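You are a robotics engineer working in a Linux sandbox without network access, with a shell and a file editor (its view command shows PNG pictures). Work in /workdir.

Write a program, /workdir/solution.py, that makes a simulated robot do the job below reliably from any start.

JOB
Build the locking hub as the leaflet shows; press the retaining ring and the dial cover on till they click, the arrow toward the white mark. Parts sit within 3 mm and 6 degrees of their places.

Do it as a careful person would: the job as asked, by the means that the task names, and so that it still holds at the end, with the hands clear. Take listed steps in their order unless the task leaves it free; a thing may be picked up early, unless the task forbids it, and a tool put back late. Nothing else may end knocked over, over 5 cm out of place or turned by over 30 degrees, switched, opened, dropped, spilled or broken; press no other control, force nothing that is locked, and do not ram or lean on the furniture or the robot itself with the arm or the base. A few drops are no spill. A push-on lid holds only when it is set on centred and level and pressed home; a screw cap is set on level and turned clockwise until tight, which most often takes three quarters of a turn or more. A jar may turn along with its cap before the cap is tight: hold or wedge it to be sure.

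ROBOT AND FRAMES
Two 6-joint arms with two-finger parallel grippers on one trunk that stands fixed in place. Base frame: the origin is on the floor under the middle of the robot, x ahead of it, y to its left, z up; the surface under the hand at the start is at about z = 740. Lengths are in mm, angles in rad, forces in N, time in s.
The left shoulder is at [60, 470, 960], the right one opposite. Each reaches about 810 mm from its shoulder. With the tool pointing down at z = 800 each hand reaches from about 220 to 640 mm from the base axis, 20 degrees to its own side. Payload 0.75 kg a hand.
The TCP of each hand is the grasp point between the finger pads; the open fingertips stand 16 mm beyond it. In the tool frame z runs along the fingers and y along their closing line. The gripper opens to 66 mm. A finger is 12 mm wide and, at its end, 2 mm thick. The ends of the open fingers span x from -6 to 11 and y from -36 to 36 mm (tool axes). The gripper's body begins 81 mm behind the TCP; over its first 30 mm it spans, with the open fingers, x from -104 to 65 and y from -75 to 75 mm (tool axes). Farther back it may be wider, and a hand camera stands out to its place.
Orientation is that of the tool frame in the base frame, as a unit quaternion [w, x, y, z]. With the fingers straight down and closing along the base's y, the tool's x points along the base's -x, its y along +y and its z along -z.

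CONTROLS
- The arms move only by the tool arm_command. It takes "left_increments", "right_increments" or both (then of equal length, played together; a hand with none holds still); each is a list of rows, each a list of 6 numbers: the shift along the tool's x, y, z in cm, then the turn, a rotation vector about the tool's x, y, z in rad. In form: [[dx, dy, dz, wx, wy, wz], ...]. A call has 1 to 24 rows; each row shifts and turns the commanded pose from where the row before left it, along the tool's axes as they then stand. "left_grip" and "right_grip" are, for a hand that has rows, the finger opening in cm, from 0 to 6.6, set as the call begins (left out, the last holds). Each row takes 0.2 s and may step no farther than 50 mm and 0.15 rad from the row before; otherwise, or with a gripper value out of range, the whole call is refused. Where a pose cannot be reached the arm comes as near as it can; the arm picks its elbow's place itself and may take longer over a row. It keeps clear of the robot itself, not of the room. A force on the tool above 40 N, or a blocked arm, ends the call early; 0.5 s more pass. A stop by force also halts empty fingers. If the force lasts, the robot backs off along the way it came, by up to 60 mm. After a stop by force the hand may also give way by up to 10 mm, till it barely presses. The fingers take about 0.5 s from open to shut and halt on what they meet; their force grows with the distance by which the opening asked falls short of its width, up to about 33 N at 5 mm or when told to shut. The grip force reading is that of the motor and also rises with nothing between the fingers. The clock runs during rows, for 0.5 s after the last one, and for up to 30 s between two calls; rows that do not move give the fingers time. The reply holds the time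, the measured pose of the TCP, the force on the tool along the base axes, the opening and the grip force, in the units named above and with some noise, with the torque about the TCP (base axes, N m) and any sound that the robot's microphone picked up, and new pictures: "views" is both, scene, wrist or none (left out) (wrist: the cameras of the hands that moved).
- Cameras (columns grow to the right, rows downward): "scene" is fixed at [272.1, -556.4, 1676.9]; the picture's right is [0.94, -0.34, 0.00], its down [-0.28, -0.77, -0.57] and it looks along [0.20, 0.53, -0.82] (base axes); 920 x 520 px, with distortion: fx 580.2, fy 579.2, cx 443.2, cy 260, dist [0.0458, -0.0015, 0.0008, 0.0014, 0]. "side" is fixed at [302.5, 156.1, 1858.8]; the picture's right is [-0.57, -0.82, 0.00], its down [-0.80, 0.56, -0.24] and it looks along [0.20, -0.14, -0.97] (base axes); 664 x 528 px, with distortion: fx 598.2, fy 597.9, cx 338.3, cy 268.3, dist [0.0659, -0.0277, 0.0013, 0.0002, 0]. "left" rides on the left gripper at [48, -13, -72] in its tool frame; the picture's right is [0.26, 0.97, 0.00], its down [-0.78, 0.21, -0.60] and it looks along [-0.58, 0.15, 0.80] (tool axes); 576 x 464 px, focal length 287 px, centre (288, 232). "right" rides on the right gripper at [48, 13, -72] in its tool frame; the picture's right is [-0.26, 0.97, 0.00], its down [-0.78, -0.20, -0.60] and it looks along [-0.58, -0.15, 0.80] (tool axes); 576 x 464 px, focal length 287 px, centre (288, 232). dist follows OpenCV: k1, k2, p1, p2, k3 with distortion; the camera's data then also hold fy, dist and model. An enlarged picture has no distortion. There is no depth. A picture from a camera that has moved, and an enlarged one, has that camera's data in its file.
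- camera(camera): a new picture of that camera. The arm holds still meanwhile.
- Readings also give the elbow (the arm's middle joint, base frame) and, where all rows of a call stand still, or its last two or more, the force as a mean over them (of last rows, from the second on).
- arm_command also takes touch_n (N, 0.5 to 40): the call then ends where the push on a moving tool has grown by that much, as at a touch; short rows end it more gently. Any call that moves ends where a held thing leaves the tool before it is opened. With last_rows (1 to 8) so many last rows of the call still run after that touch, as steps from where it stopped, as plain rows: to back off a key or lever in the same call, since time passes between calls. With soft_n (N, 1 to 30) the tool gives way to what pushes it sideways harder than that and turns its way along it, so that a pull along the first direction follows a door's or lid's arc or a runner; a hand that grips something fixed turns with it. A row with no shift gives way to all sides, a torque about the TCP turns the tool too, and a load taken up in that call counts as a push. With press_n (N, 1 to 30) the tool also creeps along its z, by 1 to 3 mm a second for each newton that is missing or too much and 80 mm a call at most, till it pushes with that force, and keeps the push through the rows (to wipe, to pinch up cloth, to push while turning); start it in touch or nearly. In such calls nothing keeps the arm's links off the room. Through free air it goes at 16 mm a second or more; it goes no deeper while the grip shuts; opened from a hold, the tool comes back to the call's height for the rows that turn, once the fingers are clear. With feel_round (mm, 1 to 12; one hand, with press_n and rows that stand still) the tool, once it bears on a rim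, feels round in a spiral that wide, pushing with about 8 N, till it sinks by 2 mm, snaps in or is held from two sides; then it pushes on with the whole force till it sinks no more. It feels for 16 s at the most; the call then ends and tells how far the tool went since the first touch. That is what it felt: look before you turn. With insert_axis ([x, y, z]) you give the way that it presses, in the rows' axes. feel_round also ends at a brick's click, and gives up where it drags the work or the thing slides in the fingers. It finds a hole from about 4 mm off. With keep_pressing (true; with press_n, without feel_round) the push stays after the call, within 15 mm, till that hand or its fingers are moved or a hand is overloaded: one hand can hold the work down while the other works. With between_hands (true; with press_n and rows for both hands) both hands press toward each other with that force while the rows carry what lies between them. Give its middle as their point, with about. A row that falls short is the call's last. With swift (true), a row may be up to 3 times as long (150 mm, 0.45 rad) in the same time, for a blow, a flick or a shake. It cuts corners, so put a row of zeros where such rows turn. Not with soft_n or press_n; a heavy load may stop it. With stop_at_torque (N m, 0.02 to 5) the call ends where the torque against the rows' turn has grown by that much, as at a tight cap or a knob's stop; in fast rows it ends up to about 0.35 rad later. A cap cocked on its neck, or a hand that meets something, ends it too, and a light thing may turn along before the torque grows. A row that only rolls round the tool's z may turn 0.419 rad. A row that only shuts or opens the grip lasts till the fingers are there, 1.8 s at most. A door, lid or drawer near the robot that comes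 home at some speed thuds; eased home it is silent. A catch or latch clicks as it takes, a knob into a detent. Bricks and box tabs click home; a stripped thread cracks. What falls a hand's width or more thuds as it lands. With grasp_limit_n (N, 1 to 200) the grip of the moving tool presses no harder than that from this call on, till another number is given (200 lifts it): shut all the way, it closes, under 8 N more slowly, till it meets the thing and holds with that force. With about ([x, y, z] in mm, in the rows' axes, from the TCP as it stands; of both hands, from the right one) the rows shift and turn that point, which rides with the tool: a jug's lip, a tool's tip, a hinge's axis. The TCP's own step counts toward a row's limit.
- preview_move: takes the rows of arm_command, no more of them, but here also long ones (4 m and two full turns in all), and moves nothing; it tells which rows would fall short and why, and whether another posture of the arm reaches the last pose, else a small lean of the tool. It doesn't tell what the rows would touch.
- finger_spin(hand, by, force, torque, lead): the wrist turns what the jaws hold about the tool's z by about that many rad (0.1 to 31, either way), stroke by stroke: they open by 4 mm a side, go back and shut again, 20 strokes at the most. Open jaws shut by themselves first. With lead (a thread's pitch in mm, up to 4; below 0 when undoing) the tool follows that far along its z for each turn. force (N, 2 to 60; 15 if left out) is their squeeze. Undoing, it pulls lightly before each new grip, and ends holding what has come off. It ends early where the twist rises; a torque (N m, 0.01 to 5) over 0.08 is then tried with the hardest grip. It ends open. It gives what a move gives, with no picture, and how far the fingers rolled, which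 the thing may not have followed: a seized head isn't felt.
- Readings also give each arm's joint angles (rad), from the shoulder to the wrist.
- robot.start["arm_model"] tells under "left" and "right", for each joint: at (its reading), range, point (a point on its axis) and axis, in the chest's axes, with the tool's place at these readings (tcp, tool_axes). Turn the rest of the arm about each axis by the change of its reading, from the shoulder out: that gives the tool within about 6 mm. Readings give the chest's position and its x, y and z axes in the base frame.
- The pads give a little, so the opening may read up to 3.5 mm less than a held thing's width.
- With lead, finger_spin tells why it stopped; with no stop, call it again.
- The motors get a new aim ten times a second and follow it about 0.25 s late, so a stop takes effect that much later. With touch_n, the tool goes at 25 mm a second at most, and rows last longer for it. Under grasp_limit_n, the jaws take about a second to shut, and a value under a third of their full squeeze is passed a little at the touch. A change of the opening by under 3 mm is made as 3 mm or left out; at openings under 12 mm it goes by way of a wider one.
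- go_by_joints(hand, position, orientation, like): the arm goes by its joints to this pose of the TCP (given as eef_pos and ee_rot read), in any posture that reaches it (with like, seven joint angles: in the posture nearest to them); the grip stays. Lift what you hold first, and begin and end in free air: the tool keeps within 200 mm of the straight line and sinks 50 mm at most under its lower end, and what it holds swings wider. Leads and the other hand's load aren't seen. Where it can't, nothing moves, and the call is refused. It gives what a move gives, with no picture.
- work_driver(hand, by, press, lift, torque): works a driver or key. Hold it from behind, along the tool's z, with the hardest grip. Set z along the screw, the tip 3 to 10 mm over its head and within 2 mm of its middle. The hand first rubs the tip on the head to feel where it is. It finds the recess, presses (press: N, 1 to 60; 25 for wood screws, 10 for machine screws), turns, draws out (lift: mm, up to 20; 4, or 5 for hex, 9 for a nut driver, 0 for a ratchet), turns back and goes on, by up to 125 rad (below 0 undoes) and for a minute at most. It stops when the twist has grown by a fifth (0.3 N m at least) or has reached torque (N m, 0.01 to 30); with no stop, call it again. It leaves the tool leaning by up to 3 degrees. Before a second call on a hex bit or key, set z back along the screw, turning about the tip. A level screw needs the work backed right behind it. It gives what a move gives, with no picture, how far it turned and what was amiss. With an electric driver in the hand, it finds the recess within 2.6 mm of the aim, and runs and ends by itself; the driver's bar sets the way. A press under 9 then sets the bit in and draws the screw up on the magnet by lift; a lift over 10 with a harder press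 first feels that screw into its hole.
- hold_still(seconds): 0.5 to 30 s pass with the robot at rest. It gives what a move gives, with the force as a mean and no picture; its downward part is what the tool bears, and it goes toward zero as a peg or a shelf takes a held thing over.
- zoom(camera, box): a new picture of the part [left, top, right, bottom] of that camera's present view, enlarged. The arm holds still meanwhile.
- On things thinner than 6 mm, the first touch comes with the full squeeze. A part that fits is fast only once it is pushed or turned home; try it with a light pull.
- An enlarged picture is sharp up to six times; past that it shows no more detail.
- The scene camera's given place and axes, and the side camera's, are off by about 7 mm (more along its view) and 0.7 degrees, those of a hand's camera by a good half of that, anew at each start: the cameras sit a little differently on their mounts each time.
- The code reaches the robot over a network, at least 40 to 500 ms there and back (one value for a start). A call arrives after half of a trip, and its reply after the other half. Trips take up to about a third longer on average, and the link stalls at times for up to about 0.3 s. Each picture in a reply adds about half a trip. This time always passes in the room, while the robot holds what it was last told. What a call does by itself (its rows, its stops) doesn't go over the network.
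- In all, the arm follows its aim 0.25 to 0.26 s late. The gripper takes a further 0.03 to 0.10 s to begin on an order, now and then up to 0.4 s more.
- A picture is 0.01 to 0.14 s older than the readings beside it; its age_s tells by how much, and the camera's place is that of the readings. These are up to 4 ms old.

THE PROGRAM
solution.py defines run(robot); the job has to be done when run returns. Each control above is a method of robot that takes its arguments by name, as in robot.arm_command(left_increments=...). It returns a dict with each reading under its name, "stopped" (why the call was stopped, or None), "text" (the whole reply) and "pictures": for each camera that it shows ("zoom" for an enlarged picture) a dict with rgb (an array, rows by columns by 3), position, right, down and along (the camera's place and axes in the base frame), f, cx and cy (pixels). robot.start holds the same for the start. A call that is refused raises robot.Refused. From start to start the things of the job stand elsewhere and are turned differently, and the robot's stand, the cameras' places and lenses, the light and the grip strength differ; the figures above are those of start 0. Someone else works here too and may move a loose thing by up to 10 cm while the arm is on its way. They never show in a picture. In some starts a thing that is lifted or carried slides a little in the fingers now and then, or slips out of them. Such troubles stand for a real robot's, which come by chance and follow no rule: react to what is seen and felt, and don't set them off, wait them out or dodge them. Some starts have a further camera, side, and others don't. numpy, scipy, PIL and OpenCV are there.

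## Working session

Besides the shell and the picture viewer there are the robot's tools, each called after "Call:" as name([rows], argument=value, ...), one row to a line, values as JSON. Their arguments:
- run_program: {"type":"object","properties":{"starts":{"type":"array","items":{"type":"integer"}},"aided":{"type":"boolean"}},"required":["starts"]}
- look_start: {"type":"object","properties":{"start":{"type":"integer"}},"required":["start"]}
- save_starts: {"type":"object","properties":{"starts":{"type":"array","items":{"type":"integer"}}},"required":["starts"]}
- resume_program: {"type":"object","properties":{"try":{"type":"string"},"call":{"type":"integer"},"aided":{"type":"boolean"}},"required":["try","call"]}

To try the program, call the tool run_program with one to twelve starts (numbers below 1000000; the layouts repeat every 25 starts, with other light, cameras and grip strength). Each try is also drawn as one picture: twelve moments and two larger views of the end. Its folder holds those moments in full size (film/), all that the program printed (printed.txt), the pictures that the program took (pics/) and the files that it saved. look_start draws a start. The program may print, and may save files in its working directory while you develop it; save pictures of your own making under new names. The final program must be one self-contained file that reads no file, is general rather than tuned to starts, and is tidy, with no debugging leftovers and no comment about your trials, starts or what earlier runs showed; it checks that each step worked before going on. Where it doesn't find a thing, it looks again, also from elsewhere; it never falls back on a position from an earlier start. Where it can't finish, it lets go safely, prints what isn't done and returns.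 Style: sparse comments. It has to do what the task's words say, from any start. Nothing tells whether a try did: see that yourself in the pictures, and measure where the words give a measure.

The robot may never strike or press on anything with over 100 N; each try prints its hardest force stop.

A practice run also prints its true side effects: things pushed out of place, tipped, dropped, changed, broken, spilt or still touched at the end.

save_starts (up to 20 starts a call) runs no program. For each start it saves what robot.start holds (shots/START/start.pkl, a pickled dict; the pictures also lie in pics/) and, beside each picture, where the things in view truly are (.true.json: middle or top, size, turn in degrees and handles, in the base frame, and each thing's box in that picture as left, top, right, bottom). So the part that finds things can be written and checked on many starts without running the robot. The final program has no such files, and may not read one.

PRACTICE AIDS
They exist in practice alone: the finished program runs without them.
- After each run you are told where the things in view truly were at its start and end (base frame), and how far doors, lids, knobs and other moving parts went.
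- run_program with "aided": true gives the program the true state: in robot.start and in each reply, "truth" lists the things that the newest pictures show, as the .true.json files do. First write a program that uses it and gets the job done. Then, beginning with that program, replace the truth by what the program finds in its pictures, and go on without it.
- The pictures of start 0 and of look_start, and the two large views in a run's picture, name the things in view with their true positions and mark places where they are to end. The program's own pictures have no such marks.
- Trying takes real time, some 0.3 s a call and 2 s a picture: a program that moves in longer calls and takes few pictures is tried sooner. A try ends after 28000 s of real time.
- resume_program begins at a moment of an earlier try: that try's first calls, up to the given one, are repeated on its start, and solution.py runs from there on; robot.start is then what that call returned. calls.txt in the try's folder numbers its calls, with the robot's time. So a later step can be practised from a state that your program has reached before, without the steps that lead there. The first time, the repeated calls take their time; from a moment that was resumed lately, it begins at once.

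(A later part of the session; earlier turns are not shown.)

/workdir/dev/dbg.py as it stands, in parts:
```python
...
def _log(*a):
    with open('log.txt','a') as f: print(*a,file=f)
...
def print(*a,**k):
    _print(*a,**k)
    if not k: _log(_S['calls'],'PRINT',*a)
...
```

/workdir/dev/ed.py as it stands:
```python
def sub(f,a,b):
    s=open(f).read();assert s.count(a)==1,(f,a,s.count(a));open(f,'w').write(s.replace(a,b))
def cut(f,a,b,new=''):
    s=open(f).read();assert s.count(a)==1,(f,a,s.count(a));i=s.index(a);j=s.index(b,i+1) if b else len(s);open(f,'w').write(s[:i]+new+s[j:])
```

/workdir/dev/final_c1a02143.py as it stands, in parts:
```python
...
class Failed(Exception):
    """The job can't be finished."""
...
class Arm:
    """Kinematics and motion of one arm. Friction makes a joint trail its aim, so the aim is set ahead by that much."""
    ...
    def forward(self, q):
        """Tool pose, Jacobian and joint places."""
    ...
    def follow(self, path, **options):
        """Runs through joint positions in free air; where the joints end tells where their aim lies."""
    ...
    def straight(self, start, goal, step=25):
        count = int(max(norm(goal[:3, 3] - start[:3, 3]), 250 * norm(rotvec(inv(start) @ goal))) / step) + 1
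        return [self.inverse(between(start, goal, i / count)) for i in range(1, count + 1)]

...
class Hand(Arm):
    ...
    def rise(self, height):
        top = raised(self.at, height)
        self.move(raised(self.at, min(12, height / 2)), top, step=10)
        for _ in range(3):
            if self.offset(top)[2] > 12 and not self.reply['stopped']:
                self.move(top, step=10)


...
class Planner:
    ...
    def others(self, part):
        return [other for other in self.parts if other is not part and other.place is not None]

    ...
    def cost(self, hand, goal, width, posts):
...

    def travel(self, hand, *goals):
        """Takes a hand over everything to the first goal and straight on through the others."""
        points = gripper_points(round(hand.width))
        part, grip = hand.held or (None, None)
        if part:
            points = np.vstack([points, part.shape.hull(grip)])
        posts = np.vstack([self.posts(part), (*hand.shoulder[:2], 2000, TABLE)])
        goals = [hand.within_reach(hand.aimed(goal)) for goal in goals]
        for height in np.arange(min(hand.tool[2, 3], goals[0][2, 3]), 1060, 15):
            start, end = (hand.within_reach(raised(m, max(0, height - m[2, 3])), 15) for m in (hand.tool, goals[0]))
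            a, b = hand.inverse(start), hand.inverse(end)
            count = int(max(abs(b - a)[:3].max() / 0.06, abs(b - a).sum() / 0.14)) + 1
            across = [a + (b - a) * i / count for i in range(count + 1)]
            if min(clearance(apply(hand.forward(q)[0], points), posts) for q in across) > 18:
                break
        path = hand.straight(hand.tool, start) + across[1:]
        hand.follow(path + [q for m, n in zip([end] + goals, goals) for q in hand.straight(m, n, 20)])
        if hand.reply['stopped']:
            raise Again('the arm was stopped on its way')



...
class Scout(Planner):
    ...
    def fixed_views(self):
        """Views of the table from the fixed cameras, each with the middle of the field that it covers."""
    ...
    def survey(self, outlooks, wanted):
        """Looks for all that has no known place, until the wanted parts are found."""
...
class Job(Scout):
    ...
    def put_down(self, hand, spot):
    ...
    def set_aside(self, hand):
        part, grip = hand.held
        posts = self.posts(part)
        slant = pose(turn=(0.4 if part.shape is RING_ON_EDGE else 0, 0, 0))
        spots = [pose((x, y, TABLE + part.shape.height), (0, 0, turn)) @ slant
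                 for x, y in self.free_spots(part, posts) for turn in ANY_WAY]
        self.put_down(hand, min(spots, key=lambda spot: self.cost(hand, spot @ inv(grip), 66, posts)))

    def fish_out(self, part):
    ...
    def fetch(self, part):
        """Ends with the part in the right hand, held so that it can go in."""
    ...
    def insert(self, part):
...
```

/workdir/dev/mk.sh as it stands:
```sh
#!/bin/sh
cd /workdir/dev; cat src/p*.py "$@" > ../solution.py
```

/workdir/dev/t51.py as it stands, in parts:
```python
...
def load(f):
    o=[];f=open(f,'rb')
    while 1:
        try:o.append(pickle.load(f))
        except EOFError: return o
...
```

Call:
run_program(starts=[1083,1084,1085,1086,1087,1088,1089,1090,1091,1092,1093,1094])

```text
start 1083: the program ran to its end; ended at 718 s after 504 calls; force stops 0; side effects: none; picture: runs/092_start1083/film.png
truly, at the start (base frame, mm): thrust washer middle [470.0, 151.0, 762.0], turned -88.0 degrees; drive gear middle [732.0, 190.0, 753.0], turned 78.0 degrees; return spring middle [614.0, 52.0, 757.0], turned 22.0 degrees; dial spring middle [373.0, -271.0, 746.0], turned 61.0 degrees; clutch ring middle [377.0, -157.0, 746.0], turned -165.0 degrees; cam cup middle [393.0, -466.0, 753.0], turned -128.0 degrees; retaining ring middle [472.0, 61.0, 762.0], turned -88.0 degrees; dial cover middle [591.0, -362.0, 766.0], turned 81.0 degrees; parts board middle [526.0, 108.0, 750.0], turned -88.0 degrees
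truly, at the end (base frame, mm): thrust washer middle [561.0, -150.0, 797.0], turned -168.0 degrees; drive gear middle [560.0, -150.0, 812.0], turned 90.0 degrees; return spring middle [561.0, -148.0, 802.0], turned 4.0 degrees; dial spring middle [559.0, -150.0, 843.0], turned 87.0 degrees; clutch ring middle [560.0, -150.0, 815.0], turned 150.0 degrees; cam cup middle [560.0, -149.0, 834.0], turned -89.0 degrees; retaining ring middle [560.0, -150.0, 828.0], turned -159.0 degrees; dial cover middle [560.0, -150.0, 848.0], turned -89.0 degrees

start 1084: the program ran to its end; ended at 824 s after 470 calls; force stops 0; side effects: none; picture: runs/092_start1084/film.png
truly, at the start (base frame, mm): thrust washer middle [438.0, 170.0, 762.0], turned -76.0 degrees; drive gear middle [579.0, -28.0, 758.0], turned 123.0 degrees; return spring middle [388.0, -114.0, 747.0], turned 100.0 degrees; dial spring middle [407.0, -199.0, 746.0], turned -136.0 degrees; clutch ring middle [548.0, -384.0, 746.0], turned 79.0 degrees; cam cup middle [410.0, -404.0, 753.0], turned -91.0 degrees; retaining ring middle [460.0, 83.0, 762.0], turned -76.0 degrees; dial cover middle [538.0, -538.0, 766.0], turned 111.0 degrees; parts board middle [502.0, 140.0, 750.0], turned -76.0 degrees
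truly, at the end (base frame, mm): thrust washer middle [560.0, -150.0, 797.0], turned -169.0 degrees; drive gear middle [560.0, -150.0, 812.0], turned 30.0 degrees; return spring middle [558.0, -150.0, 802.0], turned 83.0 degrees; dial spring middle [560.0, -151.0, 843.0], turned -149.0 degrees; clutch ring middle [560.0, -150.0, 815.0], turned 89.0 degrees; cam cup middle [559.0, -150.0, 834.0], turned -88.0 degrees; retaining ring middle [560.0, -150.0, 828.0], turned -172.0 degrees; dial cover middle [560.0, -150.0, 848.0], turned -90.0 degrees; parts board middle [502.0, 140.0, 750.0], turned -76.0 degrees

start 1085: the program ran to its end; ended at 674 s after 532 calls; force stops 0; side effects: none; picture: runs/092_start1085/film.png
truly, at the start (base frame, mm): thrust washer middle [445.0, 140.0, 762.0], turned -97.0 degrees; drive gear middle [689.0, 128.0, 753.0], turned -64.0 degrees; return spring middle [389.0, -208.0, 747.0], turned 129.0 degrees; dial spring middle [496.0, -294.0, 746.0], turned 77.0 degrees; clutch ring middle [563.0, -380.0, 746.0], turned 17.0 degrees; cam cup middle [342.0, -462.0, 753.0], turned -87.0 degrees; retaining ring middle [434.0, 50.0, 762.0], turned -97.0 degrees; dial cover middle [712.0, -480.0, 766.0], turned -80.0 degrees; parts board middle [494.0, 88.0, 750.0], turned -97.0 degrees
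truly, at the end (base frame, mm): thrust washer middle [560.0, -150.0, 797.0], turned -175.0 degrees; drive gear middle [560.0, -150.0, 812.0], turned -90.0 degrees; return spring middle [560.0, -150.0, 802.0], turned 117.0 degrees; dial spring middle [560.0, -150.0, 843.0], turned 63.0 degrees; clutch ring middle [560.0, -150.0, 815.0], turned 30.0 degrees; cam cup middle [560.0, -150.0, 834.0], turned -115.0 degrees; retaining ring middle [560.0, -150.0, 828.0], turned -65.0 degrees; dial cover middle [560.0, -150.0, 848.0], turned -91.0 degrees

start 1086: the program ran to its end; ended at 665 s after 497 calls; force stops 0; side effects: none; picture: runs/092_start1086/film.png
truly, at the start (base frame, mm): thrust washer middle [485.0, 182.0, 762.0], turned -93.0 degrees; drive gear middle [341.0, -167.0, 753.0], turned -140.0 degrees; return spring middle [522.0, -12.0, 747.0], turned 73.0 degrees; dial spring middle [710.0, -210.0, 746.0], turned -123.0 degrees; clutch ring middle [490.0, -328.0, 746.0], turned 78.0 degrees; cam cup middle [533.0, -430.0, 753.0], turned -82.0 degrees; retaining ring middle [480.0, 92.0, 762.0], turned -93.0 degrees; dial cover middle [680.0, -347.0, 766.0], turned 169.0 degrees; parts board middle [538.0, 134.0, 750.0], turned -93.0 degrees
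truly, at the end (base frame, mm): thrust washer middle [560.0, -150.0, 797.0], turned -160.0 degrees; drive gear middle [560.0, -150.0, 812.0], turned -150.0 degrees; return spring middle [559.0, -150.0, 802.0], turned 60.0 degrees; dial spring middle [560.0, -150.0, 843.0], turned -138.0 degrees; clutch ring middle [560.0, -150.0, 815.0], turned 90.0 degrees; cam cup middle [560.0, -149.0, 834.0], turned -52.0 degrees; retaining ring middle [560.0, -150.0, 828.0], turned -167.0 degrees; dial cover middle [560.0, -150.0, 848.0], turned -89.0 degrees

start 1087: the program ran to its end; ended at 840 s after 544 calls; force stops 0; side effects: none; picture: runs/092_start1087/film.png
truly, at the start (base frame, mm): thrust washer middle [539.0, 210.0, 762.0], turned -107.0 degrees; drive gear middle [647.0, 106.0, 763.0], turned 57.0 degrees; return spring middle [432.0, 93.0, 752.0], turned 73.0 degrees; dial spring middle [420.0, -531.0, 746.0], turned 83.0 degrees; clutch ring middle [347.0, -291.0, 746.0], turned 97.0 degrees; cam cup middle [362.0, -408.0, 753.0], turned 45.0 degrees; retaining ring middle [512.0, 124.0, 762.0], turned -107.0 degrees; dial cover middle [546.0, -399.0, 766.0], turned -42.0 degrees; parts board middle [578.0, 150.0, 750.0], turned -107.0 degrees
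truly, at the end (base frame, mm): thrust washer middle [560.0, -150.0, 797.0], turned -165.0 degrees; drive gear middle [560.0, -150.0, 812.0], turned 30.0 degrees; return spring middle [561.0, -151.0, 802.0], turned -11.0 degrees; dial spring middle [560.0, -150.0, 843.0], turned 128.0 degrees; clutch ring middle [560.0, -150.0, 815.0], turned 90.0 degrees; cam cup middle [560.0, -150.0, 834.0], turned 102.0 degrees; retaining ring middle [560.0, -150.0, 828.0], turned -152.0 degrees; dial cover middle [560.0, -150.0, 848.0], turned -90.0 degrees
Trying again: the return spring is not in the fingers.

start 1088: the program ran to its end; ended at 508 s after 398 calls; force stops 0; side effects: none; picture: runs/092_start1088/film.png
truly, at the start (base frame, mm): thrust washer middle [533.0, 43.0, 762.0], turned -99.0 degrees; drive gear middle [399.0, 10.0, 753.0], turned 6.0 degrees; return spring middle [315.0, -147.0, 747.0], turned -91.0 degrees; dial spring middle [702.0, -571.0, 746.0], turned -141.0 degrees; clutch ring middle [375.0, -268.0, 746.0], turned -154.0 degrees; cam cup middle [617.0, -419.0, 753.0], turned 93.0 degrees; retaining ring middle [519.0, -46.0, 762.0], turned -99.0 degrees; dial cover middle [451.0, -512.0, 766.0], turned 45.0 degrees; parts board middle [580.0, -10.0, 750.0], turned -99.0 degrees
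truly, at the end (base frame, mm): thrust washer middle [560.0, -250.0, 797.0], turned -153.0 degrees; drive gear middle [560.0, -250.0, 812.0], turned -30.0 degrees; return spring middle [561.0, -250.0, 802.0], turned -123.0 degrees; dial spring middle [559.0, -250.0, 843.0], turned -99.0 degrees; clutch ring middle [560.0, -250.0, 815.0], turned -150.0 degrees; cam cup middle [559.0, -250.0, 834.0], turned 117.0 degrees; retaining ring middle [560.0, -250.0, 828.0], turned -76.0 degrees; dial cover middle [560.0, -250.0, 848.0], turned -91.0 degrees

start 1089: the program ran to its end; ended at 1235 s after 734 calls; force stops 0; side effects: none; picture: runs/092_start1089/film.png
truly, at the start (base frame, mm): thrust washer middle [445.0, 179.0, 762.0], turned -92.0 degrees; drive gear middle [680.0, -102.0, 758.0], turned 169.0 degrees; return spring middle [536.0, 187.0, 757.0], turned 99.0 degrees; dial spring middle [688.0, -288.0, 746.0], turned -147.0 degrees; clutch ring middle [512.0, -378.0, 746.0], turned 142.0 degrees; cam cup middle [255.0, -245.0, 753.0], turned -22.0 degrees; retaining ring middle [441.0, 89.0, 762.0], turned -92.0 degrees; dial cover middle [698.0, -522.0, 766.0], turned 170.0 degrees; parts board middle [498.0, 132.0, 750.0], turned -92.0 degrees
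truly, at the end (base frame, mm): thrust washer middle [560.0, -150.0, 797.0], turned 120.0 degrees; drive gear middle [560.0, -150.0, 812.0], turned 90.0 degrees; return spring middle [559.0, -149.0, 802.0], turned 22.0 degrees; dial spring middle [560.0, -150.0, 843.0], turned -150.0 degrees; clutch ring middle [560.0, -150.0, 815.0], turned 150.0 degrees; cam cup middle [559.0, -150.0, 834.0], turned 1.0 degrees; retaining ring middle [560.0, -150.0, 828.0], turned -160.0 degrees; dial cover middle [403.0, 6.0, 765.0], turned -154.0 degrees; parts board middle [498.0, 133.0, 750.0], turned -93.0 degrees
Trying again: the thrust washer is not in the fingers.
Trying again: the drive gear lay behind the hub.
Trying again: the drive gear lay behind the hub.
Trying again: the drive gear lay behind the hub.
Trying again: the drive gear is not in the fingers.
Trying again: the arm was stopped on its way.
Trying again: the dial cover is not in the fingers.
Stopped: the dial cover was not found. Not fitted: dial cover

start 1090: the program ran to its end; ended at 722 s after 513 calls; force stops 0; side effects: none; picture: runs/092_start1090/film.png
truly, at the start (base frame, mm): thrust washer middle [553.0, 189.0, 762.0], turned -107.0 degrees; drive gear middle [690.0, 124.0, 763.0], turned -2.0 degrees; return spring middle [377.0, -121.0, 747.0], turned -39.0 degrees; dial spring middle [410.0, 31.0, 746.0], turned 149.0 degrees; clutch ring middle [484.0, -335.0, 746.0], turned -1.0 degrees; cam cup middle [326.0, -347.0, 753.0], turned 46.0 degrees; retaining ring middle [527.0, 103.0, 762.0], turned -107.0 degrees; dial cover middle [678.0, -481.0, 766.0], turned -3.0 degrees; parts board middle [593.0, 130.0, 750.0], turned -107.0 degrees
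truly, at the end (base frame, mm): thrust washer middle [560.0, -150.0, 797.0], turned -160.0 degrees; drive gear middle [560.0, -150.0, 812.0], turned 29.0 degrees; return spring middle [560.0, -149.0, 802.0], turned -49.0 degrees; dial spring middle [559.0, -149.0, 843.0], turned 120.0 degrees; clutch ring middle [560.0, -150.0, 815.0], turned 30.0 degrees; cam cup middle [559.0, -150.0, 834.0], turned 2.0 degrees; retaining ring middle [560.0, -150.0, 828.0], turned -167.0 degrees; dial cover middle [560.0, -150.0, 848.0], turned -90.0 degrees

start 1091: the program ran to its end; ended at 891 s after 537 calls; force stops 0; side effects: none; picture: runs/092_start1091/film.png
truly, at the start (base frame, mm): thrust washer middle [482.0, 269.0, 762.0], turned -85.0 degrees; drive gear middle [572.0, 75.0, 757.0], turned -128.0 degrees; return spring middle [675.0, 206.0, 753.0], turned -93.0 degrees; dial spring middle [357.0, -257.0, 746.0], turned -90.0 degrees; clutch ring middle [500.0, -296.0, 746.0], turned -99.0 degrees; cam cup middle [603.0, -258.0, 753.0], turned 148.0 degrees; retaining ring middle [490.0, 179.0, 762.0], turned -85.0 degrees; dial cover middle [640.0, -419.0, 766.0], turned -32.0 degrees; parts board middle [540.0, 229.0, 750.0], turned -85.0 degrees
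truly, at the end (base frame, mm): thrust washer middle [560.0, -50.0, 797.0], turned -150.0 degrees; drive gear middle [560.0, -50.0, 812.0], turned -150.0 degrees; return spring middle [559.0, -51.0, 802.0], turned 113.0 degrees; dial spring middle [559.0, -51.0, 843.0], turned 17.0 degrees; clutch ring middle [560.0, -50.0, 815.0], turned -151.0 degrees; cam cup middle [559.0, -51.0, 834.0], turned 180.0 degrees; retaining ring middle [560.0, -50.0, 828.0], turned -145.0 degrees; dial cover middle [560.0, -50.0, 848.0], turned -91.0 degrees; parts board middle [540.0, 229.0, 750.0], turned -85.0 degrees
Trying again: the clutch ring has slipped.

start 1092: the program ran to its end; ended at 738 s after 485 calls; force stops 0; side effects: none; picture: runs/092_start1092/film.png
truly, at the start (base frame, mm): thrust washer middle [520.0, 223.0, 762.0], turned -127.0 degrees; drive gear middle [740.0, 210.0, 753.0], turned 14.0 degrees; return spring middle [397.0, -103.0, 747.0], turned 112.0 degrees; dial spring middle [395.0, -391.0, 746.0], turned 40.0 degrees; clutch ring middle [409.0, -287.0, 746.0], turned -37.0 degrees; cam cup middle [328.0, -476.0, 753.0], turned 172.0 degrees; retaining ring middle [467.0, 151.0, 762.0], turned -127.0 degrees; dial cover middle [577.0, -414.0, 766.0], turned 136.0 degrees; parts board middle [537.0, 154.0, 750.0], turned -127.0 degrees
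truly, at the end (base frame, mm): thrust washer middle [560.0, -150.0, 797.0], turned -166.0 degrees; drive gear middle [560.0, -150.0, 812.0], turned -91.0 degrees; return spring middle [559.0, -149.0, 802.0], turned 95.0 degrees; dial spring middle [559.0, -150.0, 843.0], turned 55.0 degrees; clutch ring middle [560.0, -150.0, 815.0], turned -30.0 degrees; cam cup middle [559.0, -151.0, 834.0], turned -100.0 degrees; retaining ring middle [560.0, -150.0, 828.0], turned 180.0 degrees; dial cover middle [560.0, -150.0, 848.0], turned -90.0 degrees; parts board middle [538.0, 154.0, 750.0], turned -127.0 degrees
Trying again: the dial spring is not where it was.

start 1093: the program ran to its end; ended at 688 s after 466 calls; force stops 0; side effects: none; picture: runs/092_start1093/film.png
truly, at the start (base frame, mm): thrust washer middle [520.0, 216.0, 762.0], turned -94.0 degrees; drive gear middle [609.0, 247.0, 763.0], turned -140.0 degrees; return spring middle [398.0, -9.0, 747.0], turned 6.0 degrees; dial spring middle [686.0, -346.0, 746.0], turned 79.0 degrees; clutch ring middle [495.0, -472.0, 746.0], turned 93.0 degrees; cam cup middle [339.0, -375.0, 753.0], turned 83.0 degrees; retaining ring middle [515.0, 126.0, 762.0], turned -94.0 degrees; dial cover middle [617.0, -433.0, 766.0], turned 0.0 degrees; parts board middle [572.0, 168.0, 750.0], turned -94.0 degrees
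truly, at the end (base frame, mm): thrust washer middle [561.0, -100.0, 797.0], turned -168.0 degrees; drive gear middle [560.0, -100.0, 812.0], turned 150.0 degrees; return spring middle [561.0, -101.0, 802.0], turned -10.0 degrees; dial spring middle [559.0, -100.0, 843.0], turned 95.0 degrees; clutch ring middle [560.0, -100.0, 815.0], turned 90.0 degrees; cam cup middle [559.0, -100.0, 834.0], turned 39.0 degrees; retaining ring middle [560.0, -100.0, 828.0], turned -153.0 degrees; dial cover middle [560.0, -100.0, 848.0], turned -91.0 degrees

start 1094: the program ran to its end; ended at 604 s after 487 calls; force stops 0; side effects: none; picture: runs/092_start1094/film.png
truly, at the start (base frame, mm): thrust washer middle [495.0, 155.0, 762.0], turned -90.0 degrees; drive gear middle [499.0, -36.0, 759.0], turned -56.0 degrees; return spring middle [544.0, 278.0, 747.0], turned -121.0 degrees; dial spring middle [444.0, -310.0, 746.0], turned -170.0 degrees; clutch ring middle [318.0, -332.0, 746.0], turned 160.0 degrees; cam cup middle [565.0, -373.0, 753.0], turned -160.0 degrees; retaining ring middle [495.0, 65.0, 762.0], turned -90.0 degrees; dial cover middle [314.0, -478.0, 766.0], turned 20.0 degrees; parts board middle [550.0, 110.0, 750.0], turned -90.0 degrees
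truly, at the end (base frame, mm): thrust washer middle [560.0, -150.0, 797.0], turned -161.0 degrees; drive gear middle [560.0, -150.0, 812.0], turned -91.0 degrees; return spring middle [561.0, -150.0, 802.0], turned 168.0 degrees; dial spring middle [560.0, -149.0, 843.0], turned -165.0 degrees; clutch ring middle [561.0, -150.0, 815.0], turned 90.0 degrees; cam cup middle [560.0, -150.0, 834.0], turned -125.0 degrees; retaining ring middle [560.0, -150.0, 828.0], turned -168.0 degrees; dial cover middle [560.0, -150.0, 848.0], turned -91.0 degrees
```

```bash
cd /workdir/runs/092_start1089/pics && ls *.png | tail -70 | tr '\n' ' '; ls *.png | head -4; python3 - <<'E'
from PIL import Image, ImageDraw
import glob,json
fs=sorted(glob.glob('*.png'))[-62:]
hand=[f for f in fs if json.load(open(f[:-3]+'json'))['position'][2]<1300]
k=next(i for i,f in enumerate(hand) if 'zoom' not in f)
fs=hand[max(0,k-9):k+6]
W=Image.new('RGB',(380*5,305*3))
for i,f in enumerate(fs):
    im=Image.open(f).convert('RGB'); im.thumbnail((380,305)); ImageDraw.Draw(im).text((4,4),f,fill='yellow'); W.paste(im,(380*(i%5),305*(i//5)))
W.save('/workdir/dev/m1089.png')
E
```

```text
591_zoom.png 601_zoom.png 605_zoom.png 608_zoom.png 612_zoom.png 619_zoom.png 624_zoom.png 626_zoom.png 629_zoom.png 632_zoom.png 639_zoom.png 642_zoom.png 644_zoom.png 648_zoom.png 654_zoom.png 656_zoom.png 660_zoom.png 667_zoom.png 672_zoom.png 674_zoom.png 677_zoom.png 680_zoom.png 685_zoom.png 693_zoom.png 696_zoom.png 707_zoom.png 708_zoom.png 709_zoom.png 710_zoom.png 711_zoom.png 712_zoom.png 713_zoom.png 714_zoom.png 715_zoom.png 716_zoom.png 717_zoom.png 718_zoom.png 721_zoom.png 722_zoom.png 723_zoom.png 724_zoom.png 725_zoom.png 726_zoom.png 727_zoom.png 728_zoom.png 729_zoom.png 730_zoom.png 731_zoom.png 732_zoom.png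 736_left.png 738_left.png 743_right.png 746_left.png 748_left.png 751_right.png 755_left.png 758_right.png 761_left.png 763_left.png 766_right.png 770_left.png 773_right.png 776_left.png 779_right.png 781_right.png 784_right.png 786_right.png 788_right.png 790_right.png 792_right.png 000_left.png
000_right.png
000_scene.png
000_side.png
```

View /workdir/dev/m1089.png

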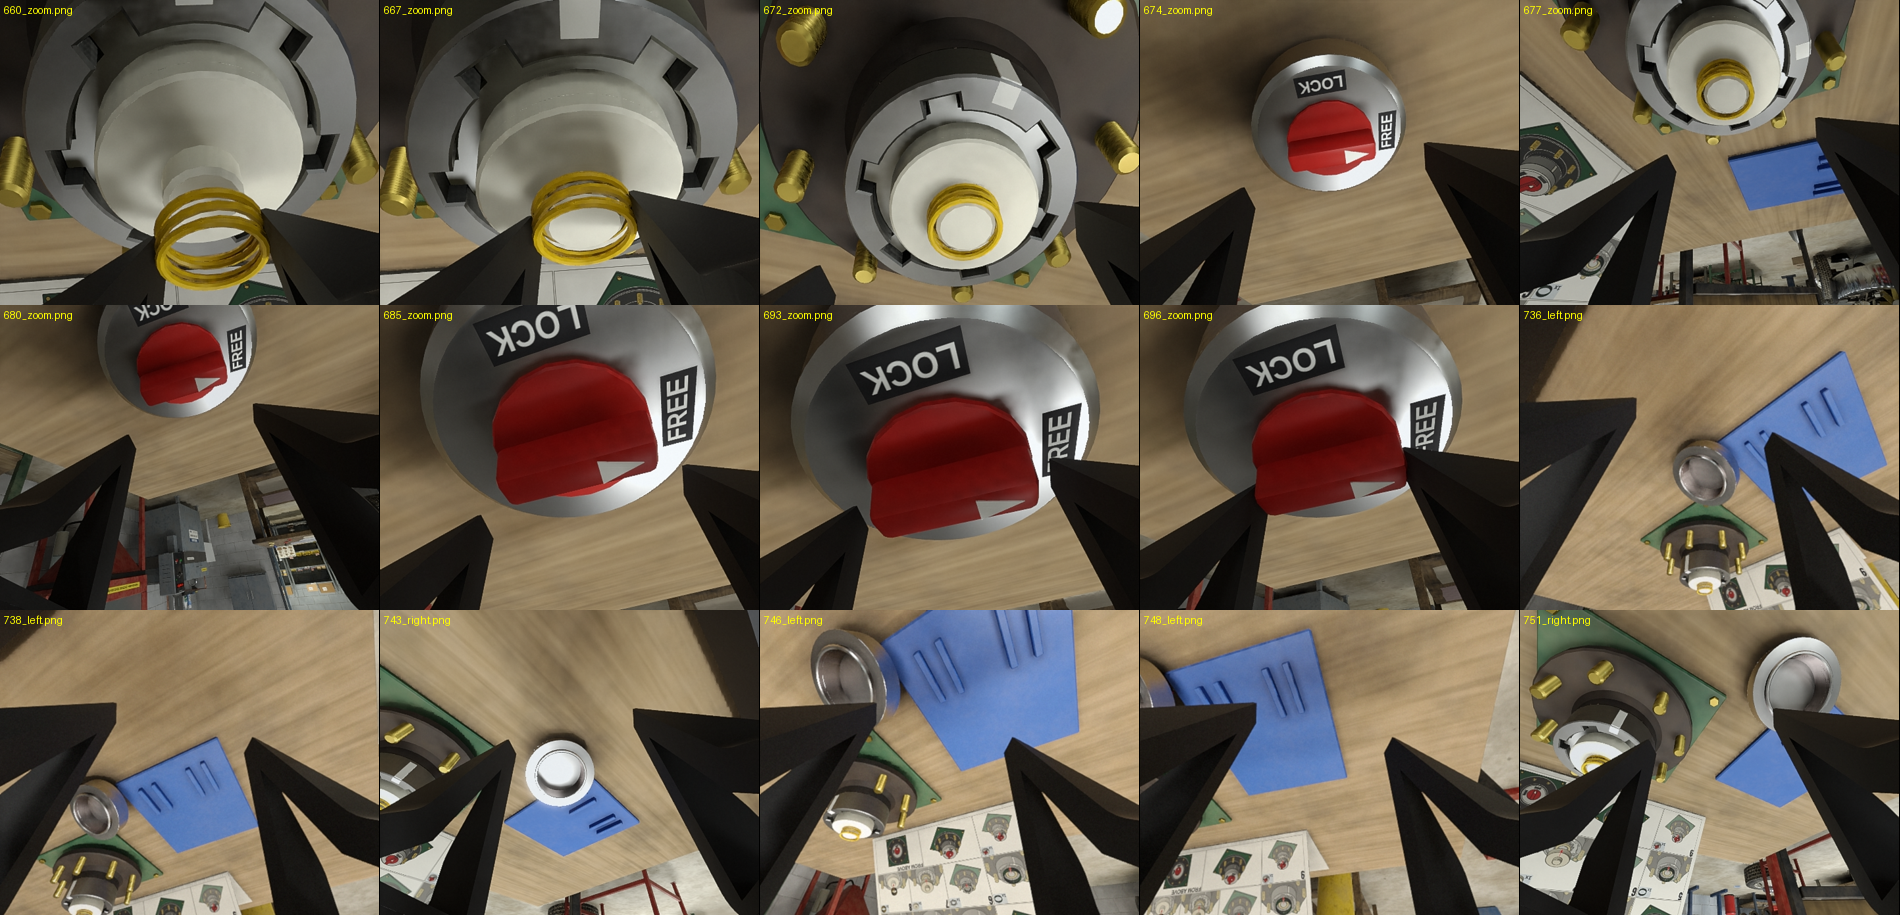

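```bash
cd /workdir/dev; grep -h '!!' ../runs/0[6-9]*/log.txt | grep -v heard | sed -E 's/^ *[0-9]+ //; s/[0-9.]+/N/g' | cut -c1-150 | sort | uniq -c | sort -rn | head -20; grep -l "stopped on its way" ../runs/0[5-9]*/printed.txt; grep -n -A14 -m1 -E '^638 ' ../runs/092_start1089/calls.txt | tr '\n' ';'
cat > cover.py <<'E'
def _b2(s):
    s.survey(s.fixed_views(), s.parts)
    p=s.parts[7]
    s.fetch(p)
    def w(): raise Failed('arrived')
    s.watch=w;s.withdraw=lambda:0
    _send=Arm.send
    def snd(h,aims,**k):
        for a in aims: _log('   aim',np.array(a),h.forward(a)[0][:3,3].round())
        _send(h,aims,**k);_log('   q',h.q,h.reply['stopped']);_log(h.reply['text'][:400])
    Arm.send=snd
    s.insert(p)
Job.build=_b2
E
echo '{"exec":"cover.py"}' > cfg.json; ./mk.sh dbg.py
```

```text
     12 !! stopped in row N (right hand): the held thing left the tool; the commanded pose is now the measured one
     12 !! stopped in row N (right hand): the force on the tool passed its limit at N N (the readings are from after the stop); the commanded pose is now the 
      9 !! stopped in row N (left hand): the held thing left the tool; the commanded pose is now the measured one
      4 !! stopped in row N (left hand): the arm was blocked; the commanded pose is now the measured one
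      1 !! stopped in row N (right hand): the arm was blocked; the commanded pose is now the measured one
      1 !! stopped in row N (right hand): the arm was blocked (hand on something outside); the commanded pose is now the measured one
      1 !! right hand out of reach, approached as far as the arm can: row N (row N: joint N at its end (N is at the shoulder); short by N mm and N rad)
../runs/056_start321/printed.txt
../runs/056_start323/printed.txt
../runs/057_start321/printed.txt
../runs/062_start421/printed.txt
../runs/063_start421/printed.txt
../runs/066_start1023/printed.txt
../runs/067_start1023/printed.txt
../runs/070_start520/printed.txt
../runs/074_start1048/printed.txt
../runs/075_start1048/printed.txt
../runs/078_start614/printed.txt
../runs/083_start1064/printed.txt
../runs/092_start1089/printed.txt
638:638 930.6 s arm_command;639-639 930.9 s zoom;640-640 933.0 s arm_command;641-641 934.5 s arm_command;642-642 934.8 s zoom;643-643 937.6 s arm_command;644-644 939.5 s arm_command;645-645 945.2 s arm_command;646-646 950.8 s arm_command;647-647 952.9 s arm_command;648-648 954.3 s arm_command;649-649 956.1 s arm_command;650-650 961.7 s arm_command;651-651 963.8 s arm_command;652-652 964.2 s zoom;
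```

Call:
run_program(starts=[1089,1064], aided=true)

```text
start 1089: the program ran to its end; ended at 65 s after 37 calls; force stops 0; side effects: lh cap is still touched; picture: runs/093_start1089/film.png
truly, at the start (base frame, mm): thrust washer middle [445.0, 179.0, 762.0], turned -92.0 degrees; drive gear middle [680.0, -102.0, 758.0], turned 169.0 degrees; return spring middle [536.0, 187.0, 757.0], turned 99.0 degrees; dial spring middle [688.0, -288.0, 746.0], turned -147.0 degrees; clutch ring middle [512.0, -378.0, 746.0], turned 142.0 degrees; cam cup middle [255.0, -245.0, 753.0], turned -22.0 degrees; retaining ring middle [441.0, 89.0, 762.0], turned -92.0 degrees; dial cover middle [698.0, -522.0, 766.0], turned 170.0 degrees; parts board middle [498.0, 132.0, 750.0], turned -92.0 degrees
truly, at the end (base frame, mm): thrust washer middle [445.0, 179.0, 762.0], turned -92.0 degrees; drive gear middle [680.0, -102.0, 758.0], turned 169.0 degrees; return spring middle [536.0, 187.0, 757.0], turned 99.0 degrees; dial spring middle [688.0, -288.0, 746.0], turned -147.0 degrees; clutch ring middle [512.0, -378.0, 746.0], turned 142.0 degrees; cam cup middle [255.0, -245.0, 753.0], turned -22.0 degrees; retaining ring middle [441.0, 89.0, 762.0], turned -92.0 degrees; dial cover middle [560.0, -151.0, 893.0], turned -87.0 degrees; leaflet middle [834.0, -114.0, 873.0], turned -91.0 degrees; parts board middle [498.0, 132.0, 750.0], turned -92.0 degrees
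Stopped: arrived. Not fitted: thrust washer, drive gear, retaining ring, return spring, clutch ring, cam cup, dial spring, dial cover

start 1064: the program ran to its end; ended at 74 s after 39 calls; force stops 0; side effects: lh cap is still touched; picture: runs/093_start1064/film.png
truly, at the start (base frame, mm): thrust washer middle [445.0, 179.0, 762.0], turned -92.0 degrees; drive gear middle [680.0, -102.0, 758.0], turned 169.0 degrees; return spring middle [536.0, 187.0, 757.0], turned 99.0 degrees; dial spring middle [688.0, -288.0, 746.0], turned -147.0 degrees; clutch ring middle [512.0, -378.0, 746.0], turned 142.0 degrees; cam cup middle [255.0, -245.0, 753.0], turned -22.0 degrees; retaining ring middle [441.0, 89.0, 762.0], turned -92.0 degrees; dial cover middle [698.0, -522.0, 766.0], turned 170.0 degrees; parts board middle [498.0, 132.0, 750.0], turned -92.0 degrees
truly, at the end (base frame, mm): thrust washer middle [445.0, 179.0, 762.0], turned -92.0 degrees; drive gear middle [680.0, -102.0, 758.0], turned 169.0 degrees; return spring middle [536.0, 187.0, 757.0], turned 99.0 degrees; dial spring middle [688.0, -288.0, 746.0], turned -147.0 degrees; clutch ring middle [512.0, -378.0, 746.0], turned 142.0 degrees; cam cup middle [255.0, -245.0, 753.0], turned -22.0 degrees; retaining ring middle [441.0, 89.0, 762.0], turned -92.0 degrees; dial cover middle [561.0, -151.0, 896.0], turned -87.0 degrees; leaflet middle [834.0, -114.0, 873.0], turned -91.0 degrees; parts board middle [498.0, 132.0, 750.0], turned -92.0 degrees
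Stopped: arrived. Not fitted: thrust washer, drive gear, retaining ring, return spring, clutch ring, cam cup, dial spring, dial cover
```

```bash
cd /workdir/dev; ./mk.sh; for d in ../runs/093*; do sed -n '/insert dial/,$p' $d/log.txt | cut -c1-260 | head -40; done
```

```text
37 insert dial cover
   aim [-0.09 -0.51  0.69 -0.    0.98  0.18] [ 700. -528.  871.]
   aim [-0.09 -0.53  0.66 -0.    1.03  0.18] [ 699. -528.  893.]
   aim [-0.06 -0.53  0.65  0.02  1.05  0.11] [ 698. -507.  895.]
   aim [-0.04 -0.54  0.65  0.04  1.07  0.05] [ 697. -487.  898.]
   aim [-0.01 -0.54  0.65  0.06  1.08 -0.02] [ 695. -468.  900.]
   aim [ 0.01 -0.54  0.64  0.09  1.1  -0.08] [ 692. -449.  903.]
   aim [ 0.03 -0.55  0.64  0.11  1.12 -0.15] [ 689. -430.  906.]
   aim [ 0.06 -0.55  0.64  0.13  1.14 -0.21] [ 685. -411.  908.]
   aim [ 0.08 -0.56  0.63  0.15  1.15 -0.28] [ 681. -392.  911.]
   aim [ 0.11 -0.56  0.63  0.17  1.17 -0.34] [ 676. -373.  914.]
   aim [ 0.13 -0.56  0.63  0.19  1.19 -0.41] [ 671. -354.  917.]
   aim [ 0.16 -0.57  0.63  0.21  1.2  -0.48] [ 665. -336.  920.]
   aim [ 0.18 -0.57  0.62  0.23  1.22 -0.54] [ 658. -317.  924.]
   aim [ 0.2  -0.57  0.62  0.25  1.24 -0.61] [ 651. -299.  927.]
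   aim [ 0.23 -0.58  0.62  0.27  1.26 -0.67] [ 643. -281.  931.]
   aim [ 0.25 -0.58  0.61  0.29  1.27 -0.74] [ 635. -264.  934.]
   aim [ 0.28 -0.59  0.61  0.32  1.29 -0.8 ] [ 626. -247.  938.]
   aim [ 0.3  -0.59  0.61  0.34  1.31 -0.87] [ 617. -230.  942.]
   aim [ 0.33 -0.59  0.6   0.36  1.32 -0.93] [ 607. -213.  946.]
   aim [ 0.35 -0.6   0.6   0.38  1.34 -1.  ] [ 597. -197.  950.]
   aim [ 0.37 -0.6   0.6   0.4   1.36 -1.06] [ 586. -182.  954.]
   aim [ 0.4  -0.6   0.59  0.42  1.37 -1.13] [ 575. -166.  958.]
   aim [ 0.42 -0.61  0.59  0.44  1.39 -1.19] [ 563. -151.  963.]
   aim [ 0.42 -0.61  0.59  0.44  1.39 -1.19] [ 563. -151.  963.]
      T dial cover [609.0, -222.0, 880.0] -110.0 4
      T dial cover [561.0, -151.0, 896.0] -87.0 2
   q [ 0.43 -0.57  0.61  0.41  1.38 -1.18] None
time_s: 73.5
left_eef_pos: [288.9, 422.9, 990.2]
left_ee_rot: [0.001, 0.098, 0.995, -0.006]
left_ft_force: [7.2, -2.4, 2.1]
left_moment: [0.12, 0.21, 0.0]
left_width: 66.0
left_gripper_force: 0.0
left_joint angles: [0.194, -0.387, 0.0, 2.196, 0.012, 1.332, -0.009]
left_elbow: [2.9, 480.9, 1259.9]
right_eef_pos: [563.0, -154.0, 935.0]
right_ee_rot: [0.147, -0.689, 0.692, 0.16]
right_ft_force: [7.6,
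36 insert dial cover
   aim [-0.09 -0.51  0.71 -0.    0.96  0.16] [ 700. -529.  869.]
   aim [-0.09 -0.53  0.68 -0.    1.01  0.16] [ 699. -529.  891.]
   aim [-0.06 -0.54  0.67  0.02  1.03  0.1 ] [ 698. -507.  894.]
   aim [-0.04 -0.54  0.67  0.04  1.04  0.03] [ 697. -488.  896.]
   aim [-0.02 -0.55  0.67  0.06  1.06 -0.04] [ 695. -469.  898.]
   aim [ 0.01 -0.55  0.67  0.09  1.08 -0.1 ] [ 692. -449.  901.]
   aim [ 0.03 -0.56  0.66  0.11  1.09 -0.17] [ 689. -430.  904.]
   aim [ 0.06 -0.56  0.66  0.13  1.11 -0.23] [ 685. -411.  906.]
   aim [ 0.08 -0.56  0.66  0.15  1.13 -0.3 ] [ 681. -392.  909.]
   aim [ 0.1  -0.57  0.66  0.17  1.15 -0.36] [ 676. -373.  912.]
   aim [ 0.13 -0.57  0.65  0.2   1.16 -0.43] [ 671. -355.  916.]
   aim [ 0.15 -0.58  0.65  0.22  1.18 -0.5 ] [ 665. -336.  919.]
   aim [ 0.18 -0.58  0.65  0.24  1.2  -0.56] [ 658. -318.  922.]
   aim [ 0.2  -0.59  0.65  0.26  1.21 -0.63] [ 651. -300.  926.]
   aim [ 0.23 -0.59  0.65  0.29  1.23 -0.69] [ 643. -282.  929.]
   aim [ 0.25 -0.59  0.64  0.31  1.25 -0.76] [ 635. -264.  933.]
   aim [ 0.27 -0.6   0.64  0.33  1.26 -0.82] [ 626. -247.  937.]
   aim [ 0.3  -0.6   0.64  0.35  1.28 -0.89] [ 617. -230.  941.]
   aim [ 0.32 -0.61  0.64  0.37  1.3  -0.95] [ 607. -214.  945.]
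   aim [ 0.35 -0.61  0.63  0.4   1.31 -1.02] [ 597. -198.  949.]
   aim [ 0.37 -0.61  0.63  0.42  1.33 -1.09] [ 586. -182.  954.]
   aim [ 0.39 -0.62  0.63  0.44  1.35 -1.15] [ 575. -166.  958.]
   aim [ 0.42 -0.62  0.63  0.46  1.36 -1.22] [ 563. -151.  962.]
   aim [ 0.42 -0.62  0.63  0.46  1.36 -1.22] [ 563. -151.  962.]
      T dial cover [560.0, -151.0, 893.0] -87.0 2
   q [ 0.42 -0.59  0.65  0.43  1.34 -1.22] None
time_s: 65.1
left_eef_pos: [289.5, 423.1, 990.8]
left_ee_rot: [0.005, 0.099, 0.995, -0.006]
left_ft_force: [5.8, -1.5, 2.1]
left_moment: [0.08, 0.18, 0.06]
left_width: 66.1
left_gripper_force: 0.0
left_joint angles: [0.192, -0.393, 0.0, 2.197, 0.01, 1.326, -0.009]
left_elbow: [0.9, 481.0, 1260.0]
right_eef_pos: [561.8, -154.0, 932.3]
right_ee_rot: [-0.156, 0.691, -0.686, -0.164]
right_ft_force: [1
37 PRINT Stopped: arrived. Not fitted: thrust washer, drive gear, retaining ring, return spring, clutch ring, cam cup, dial spring, dial cover
```

```bash
cd /workdir/runs; for d in 056_start321 056_start323 062_start421 067_start1023 070_start520 074_start1048 078_start614; do echo == $d; grep -B5 -A1 "PRINT.*stopped on its way" $d/log.txt | cut -c1-170; done; grep -B3 -A3 "was blocked" 0[6-9]*/log.txt | grep -E "blocked" | cut -c1-140;  sed -n 1,5p 092_start1089/printed.txt | head -3; python3 - <<'E'
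L=[l.split() for l in open('/workdir/runs/083_start1064/calls.txt') if l[0].isdigit()]
print(' '.join('%s:%.1f%s'%(b[0],float(b[1])-float(a[1]),'z'*(b[3]=='zoom')) for a,b in zip(L[-62:],L[-61:])))
E
```

```text
== 056_start321
      T dial cover [704.0, -542.0, 792.0] -54.0 0
   v146 COVER r4 0.70 [ 706.2 -544.1  800.8] d [-0.2 -0.3  1.3] tilt [ 0.4 -0.2] yaw -143.3 0.1s
434 insert dial cover
  435 !! stopped in row 6 (right hand): the arm was blocked; the commanded pose is now the measured one
      T dial cover [695.0, -541.0, 822.0] -54.0 4
435 PRINT Trying again: the arm was stopped on its way.
435 recover
      T dial cover [694.0, -541.0, 854.0] -55.0 5
436 put_down right 
  437 !! stopped in row 6 (right hand): the force on the tool passed its limit at 40 N (the readings are from after the stop); the commanded pose is now the measured one
      T dial cover [685.0, -511.0, 854.0] -55.0 8
437 PRINT Trying again: the arm was stopped on its way.
437 recover
== 056_start323
  111 grip (1) 0 -> 50.4
      T drive gear [700.0, 118.0, 778.0] -115.0 0
112 put_down left 
  113 !! stopped in row 6 (left hand): the force on the tool passed its limit at 40 N (the readings are from after the stop); the commanded pose is now the measured one
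      T drive gear [687.0, 126.0, 766.0] -114.0 5
113 PRINT Trying again: the arm was stopped on its way.
113 recover
== 062_start421
      T dial cover [703.0, -542.0, 786.0] -54.0 1
   v138 COVER r4 0.75 [ 705.4 -542.7  793.5] d [-0.7  0.5  0.6] tilt [ 1.  -0.2] yaw -144.1 0.1s
398 insert dial cover
  399 !! stopped in row 4 (right hand): the force on the tool passed its limit at 40 N (the readings are from after the stop); the commanded pose is now the measured one
      T dial cover [686.0, -539.0, 780.0] -55.0 5
399 PRINT Trying again: the arm was stopped on its way.
399 recover
== 067_start1023
  100 grip (1) 0 -> 50.8
      T drive gear [700.0, 118.0, 777.0] -115.0 0
101 put_down left 
  102 !! stopped in row 7 (left hand): the arm was blocked; the commanded pose is now the measured one
      T drive gear [691.0, 125.0, 775.0] -114.0 4
102 PRINT Trying again: the arm was stopped on its way.
102 recover
== 070_start520
      T dial cover [721.0, -517.0, 787.0] 132.0 1
   v162 COVER r4 0.82 [ 721.5 -518.6  792.6] d [ 0.6  1.1 -0.3] tilt [-0.3 -0. ] yaw 40.0 0.1s
522 insert dial cover
  523 !! stopped in row 7 (right hand): the arm was blocked; the commanded pose is now the measured one
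      T dial cover [710.0, -518.0, 822.0] 131.0 5
523 PRINT Trying again: the arm was stopped on its way.
523 recover
== 074_start1048
  102 grip (1) 0 -> 50.3
      T drive gear [699.0, 119.0, 775.0] -114.0 0
103 put_down left 
  104 !! stopped in row 7 (left hand): the arm was blocked; the commanded pose is now the measured one
      T drive gear [690.0, 128.0, 771.0] -114.0 4
104 PRINT Trying again: the arm was stopped on its way.
104 recover
      T drive gear [689.0, 128.0, 808.0] -114.0 5
105 put_down left 
  106 !! stopped in row 11 (left hand): the arm was blocked; the commanded pose is now the measured one
      T drive gear [595.0, 99.0, 769.0] -102.0 16
106 PRINT Trying again: the arm was stopped on its way.
106 recover
== 078_start614
left_width: 58.3
left_gripper_force: 0.0
left_joint angles: [0.215, -0.408, 0.0, 2.22, -0.024, 1.304, 0.019]
left_elbow: [-3.0, 483.9, 1259.1]
ri
137 PRINT Trying again: the arm was stopped on its way.
137 recover
--
left_moment: [-0.01, 0.02, -0.03]
left_width: 58.3
left_gripper_force: 0.2
left_joint angles: [0.215, -0.408, 0.0, 2.22, -0.024, 1.304, 0.019]
left_elbow: [-3.0, 483.9, 1259.1]
139 PRINT Trying again: the arm was stopped on its way.
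139 recover
067_start1023/log.txt:  102 !! stopped in row 7 (left hand): the arm was blocked; the commanded pose is now the measured one
070_start520/log.txt:  523 !! stopped in row 7 (right hand): the arm was blocked; the commanded pose is now the measured one
074_start1048/log.txt:  104 !! stopped in row 7 (left hand): the arm was blocked; the commanded pose is now the measured one
074_start1048/log.txt:  106 !! stopped in row 11 (left hand): the arm was blocked; the commanded pose is now the measured one
075_start1048/log.txt:  106 !! stopped in row 6 (left hand): the arm was blocked; the commanded pose is now the measured one
075_start1048/log.txt:        q [ 0.42  1.13  0.    0.88  0.68  0.36 -0.81] at [696.1 138.4 781. ] F [ 1.1 -0.6 -1.3] stopped in row 6 (left
080_start14/log.txt:  42 !! stopped in row 3 (right hand): the arm was blocked (hand on something outside); the commanded pose is now the me
Trying again: the thrust washer is not in the fingers.
Trying again: the drive gear lay behind the hub.
Trying again: the drive gear lay behind the hub.
517:1.2 518:1.3 519:1.2 520:1.3 521:1.2 522:1.3 523:1.3 524:1.2 525:1.9 526:2.9 527:0.3z 528:6.4 529:0.3z 530:6.1 531:2.2 532:1.3 533:0.3z 534:1.8 535:1.2 536:1.3 537:0.3z 538:1.5 539:1.3 540:1.3 541:1.2 542:1.3 543:1.2 544:0.4z 545:1.5 546:1.7 547:0.3z 548:6.0 549:4.2 550:0.3z 551:1.6 552:1.2 553:1.2 554:1.3 555:1.2 556:1.3 557:1.2 558:0.4z 559:1.7 560:1.2 561:1.3 562:1.2 563:1.3 564:1.3 565:1.2 566:1.2 567:1.3 568:0.3z 569:2.2 570:1.7 571:1.7 572:1.2 573:1.9 574:3.2 575:1.7 576:0.3z 577:5.8
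```

```bash
cd /workdir/dev; cat > e.py <<'E'
from ed import *
sub('src/p4.py','''    def travel(self, hand, *goals):
        """Takes a hand over everything to the first goal and straight on through the others."""
''','''    def route(self, hand, goals):
        """Joint positions that take a hand over everything to the first goal and straight on through the others."""
''')
sub('src/p4.py','''        hand.follow(path + [q for m, n in zip([end] + goals, goals) for q in hand.straight(m, n, 20)])
        if hand.reply['stopped']:
''','''        return path + [q for m, n in zip([end] + goals, goals) for q in hand.straight(m, n, 20)]

    def travel(self, hand, *goals):
        hand.follow(self.route(hand, goals))
        if hand.reply['stopped']:
            hand.rise(40)
            hand.follow(self.route(hand, goals))
        if hand.reply['stopped']:
''')
sub('src/p5.py','''        self.put_down(hand, min(spots, key=lambda spot: self.cost(hand, spot @ inv(grip), 66, posts)))
''','''        costs = [self.cost(hand, spot @ inv(grip), 66, posts) + norm((spot - hand.at)[:2, 3]) / 100 for spot in spots]
        self.put_down(hand, spots[np.argmin(costs)])
''')
E
python3 e.py; echo '{}' > cfg.json && ./mk.sh && cd .. && md5sum solution.py && grep -nE "truth|open\(|json|pickle|imwrite|imread|\.save" solution.py; python3 -m py_compile solution.py && echo ok; awk 'length>120' solution.py; diff dev/final_c1a02143.py solution.py; M=$(md5sum solution.py | cut -c1-8); cp solution.py dev/final_$M.py; rm -rf dev/src_bak_g; cp -r dev/src dev/src_bak_g
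```

```text
c3153386c116a3f895fe0ef7bc589879  solution.py
ok
961,962c961,962
<     def travel(self, hand, *goals):
<         """Takes a hand over everything to the first goal and straight on through the others."""
---
>     def route(self, hand, goals):
>         """Joint positions that take a hand over everything to the first goal and straight on through the others."""
977c977,983
<         hand.follow(path + [q for m, n in zip([end] + goals, goals) for q in hand.straight(m, n, 20)])
---
>         return path + [q for m, n in zip([end] + goals, goals) for q in hand.straight(m, n, 20)]
> 
>     def travel(self, hand, *goals):
>         hand.follow(self.route(hand, goals))
>         if hand.reply['stopped']:
>             hand.rise(40)
>             hand.follow(self.route(hand, goals))
1325c1331,1332
<         self.put_down(hand, min(spots, key=lambda spot: self.cost(hand, spot @ inv(grip), 66, posts)))
---
>         costs = [self.cost(hand, spot @ inv(grip), 66, posts) + norm((spot - hand.at)[:2, 3]) / 100 for spot in spots]
>         self.put_down(hand, spots[np.argmin(costs)])
```

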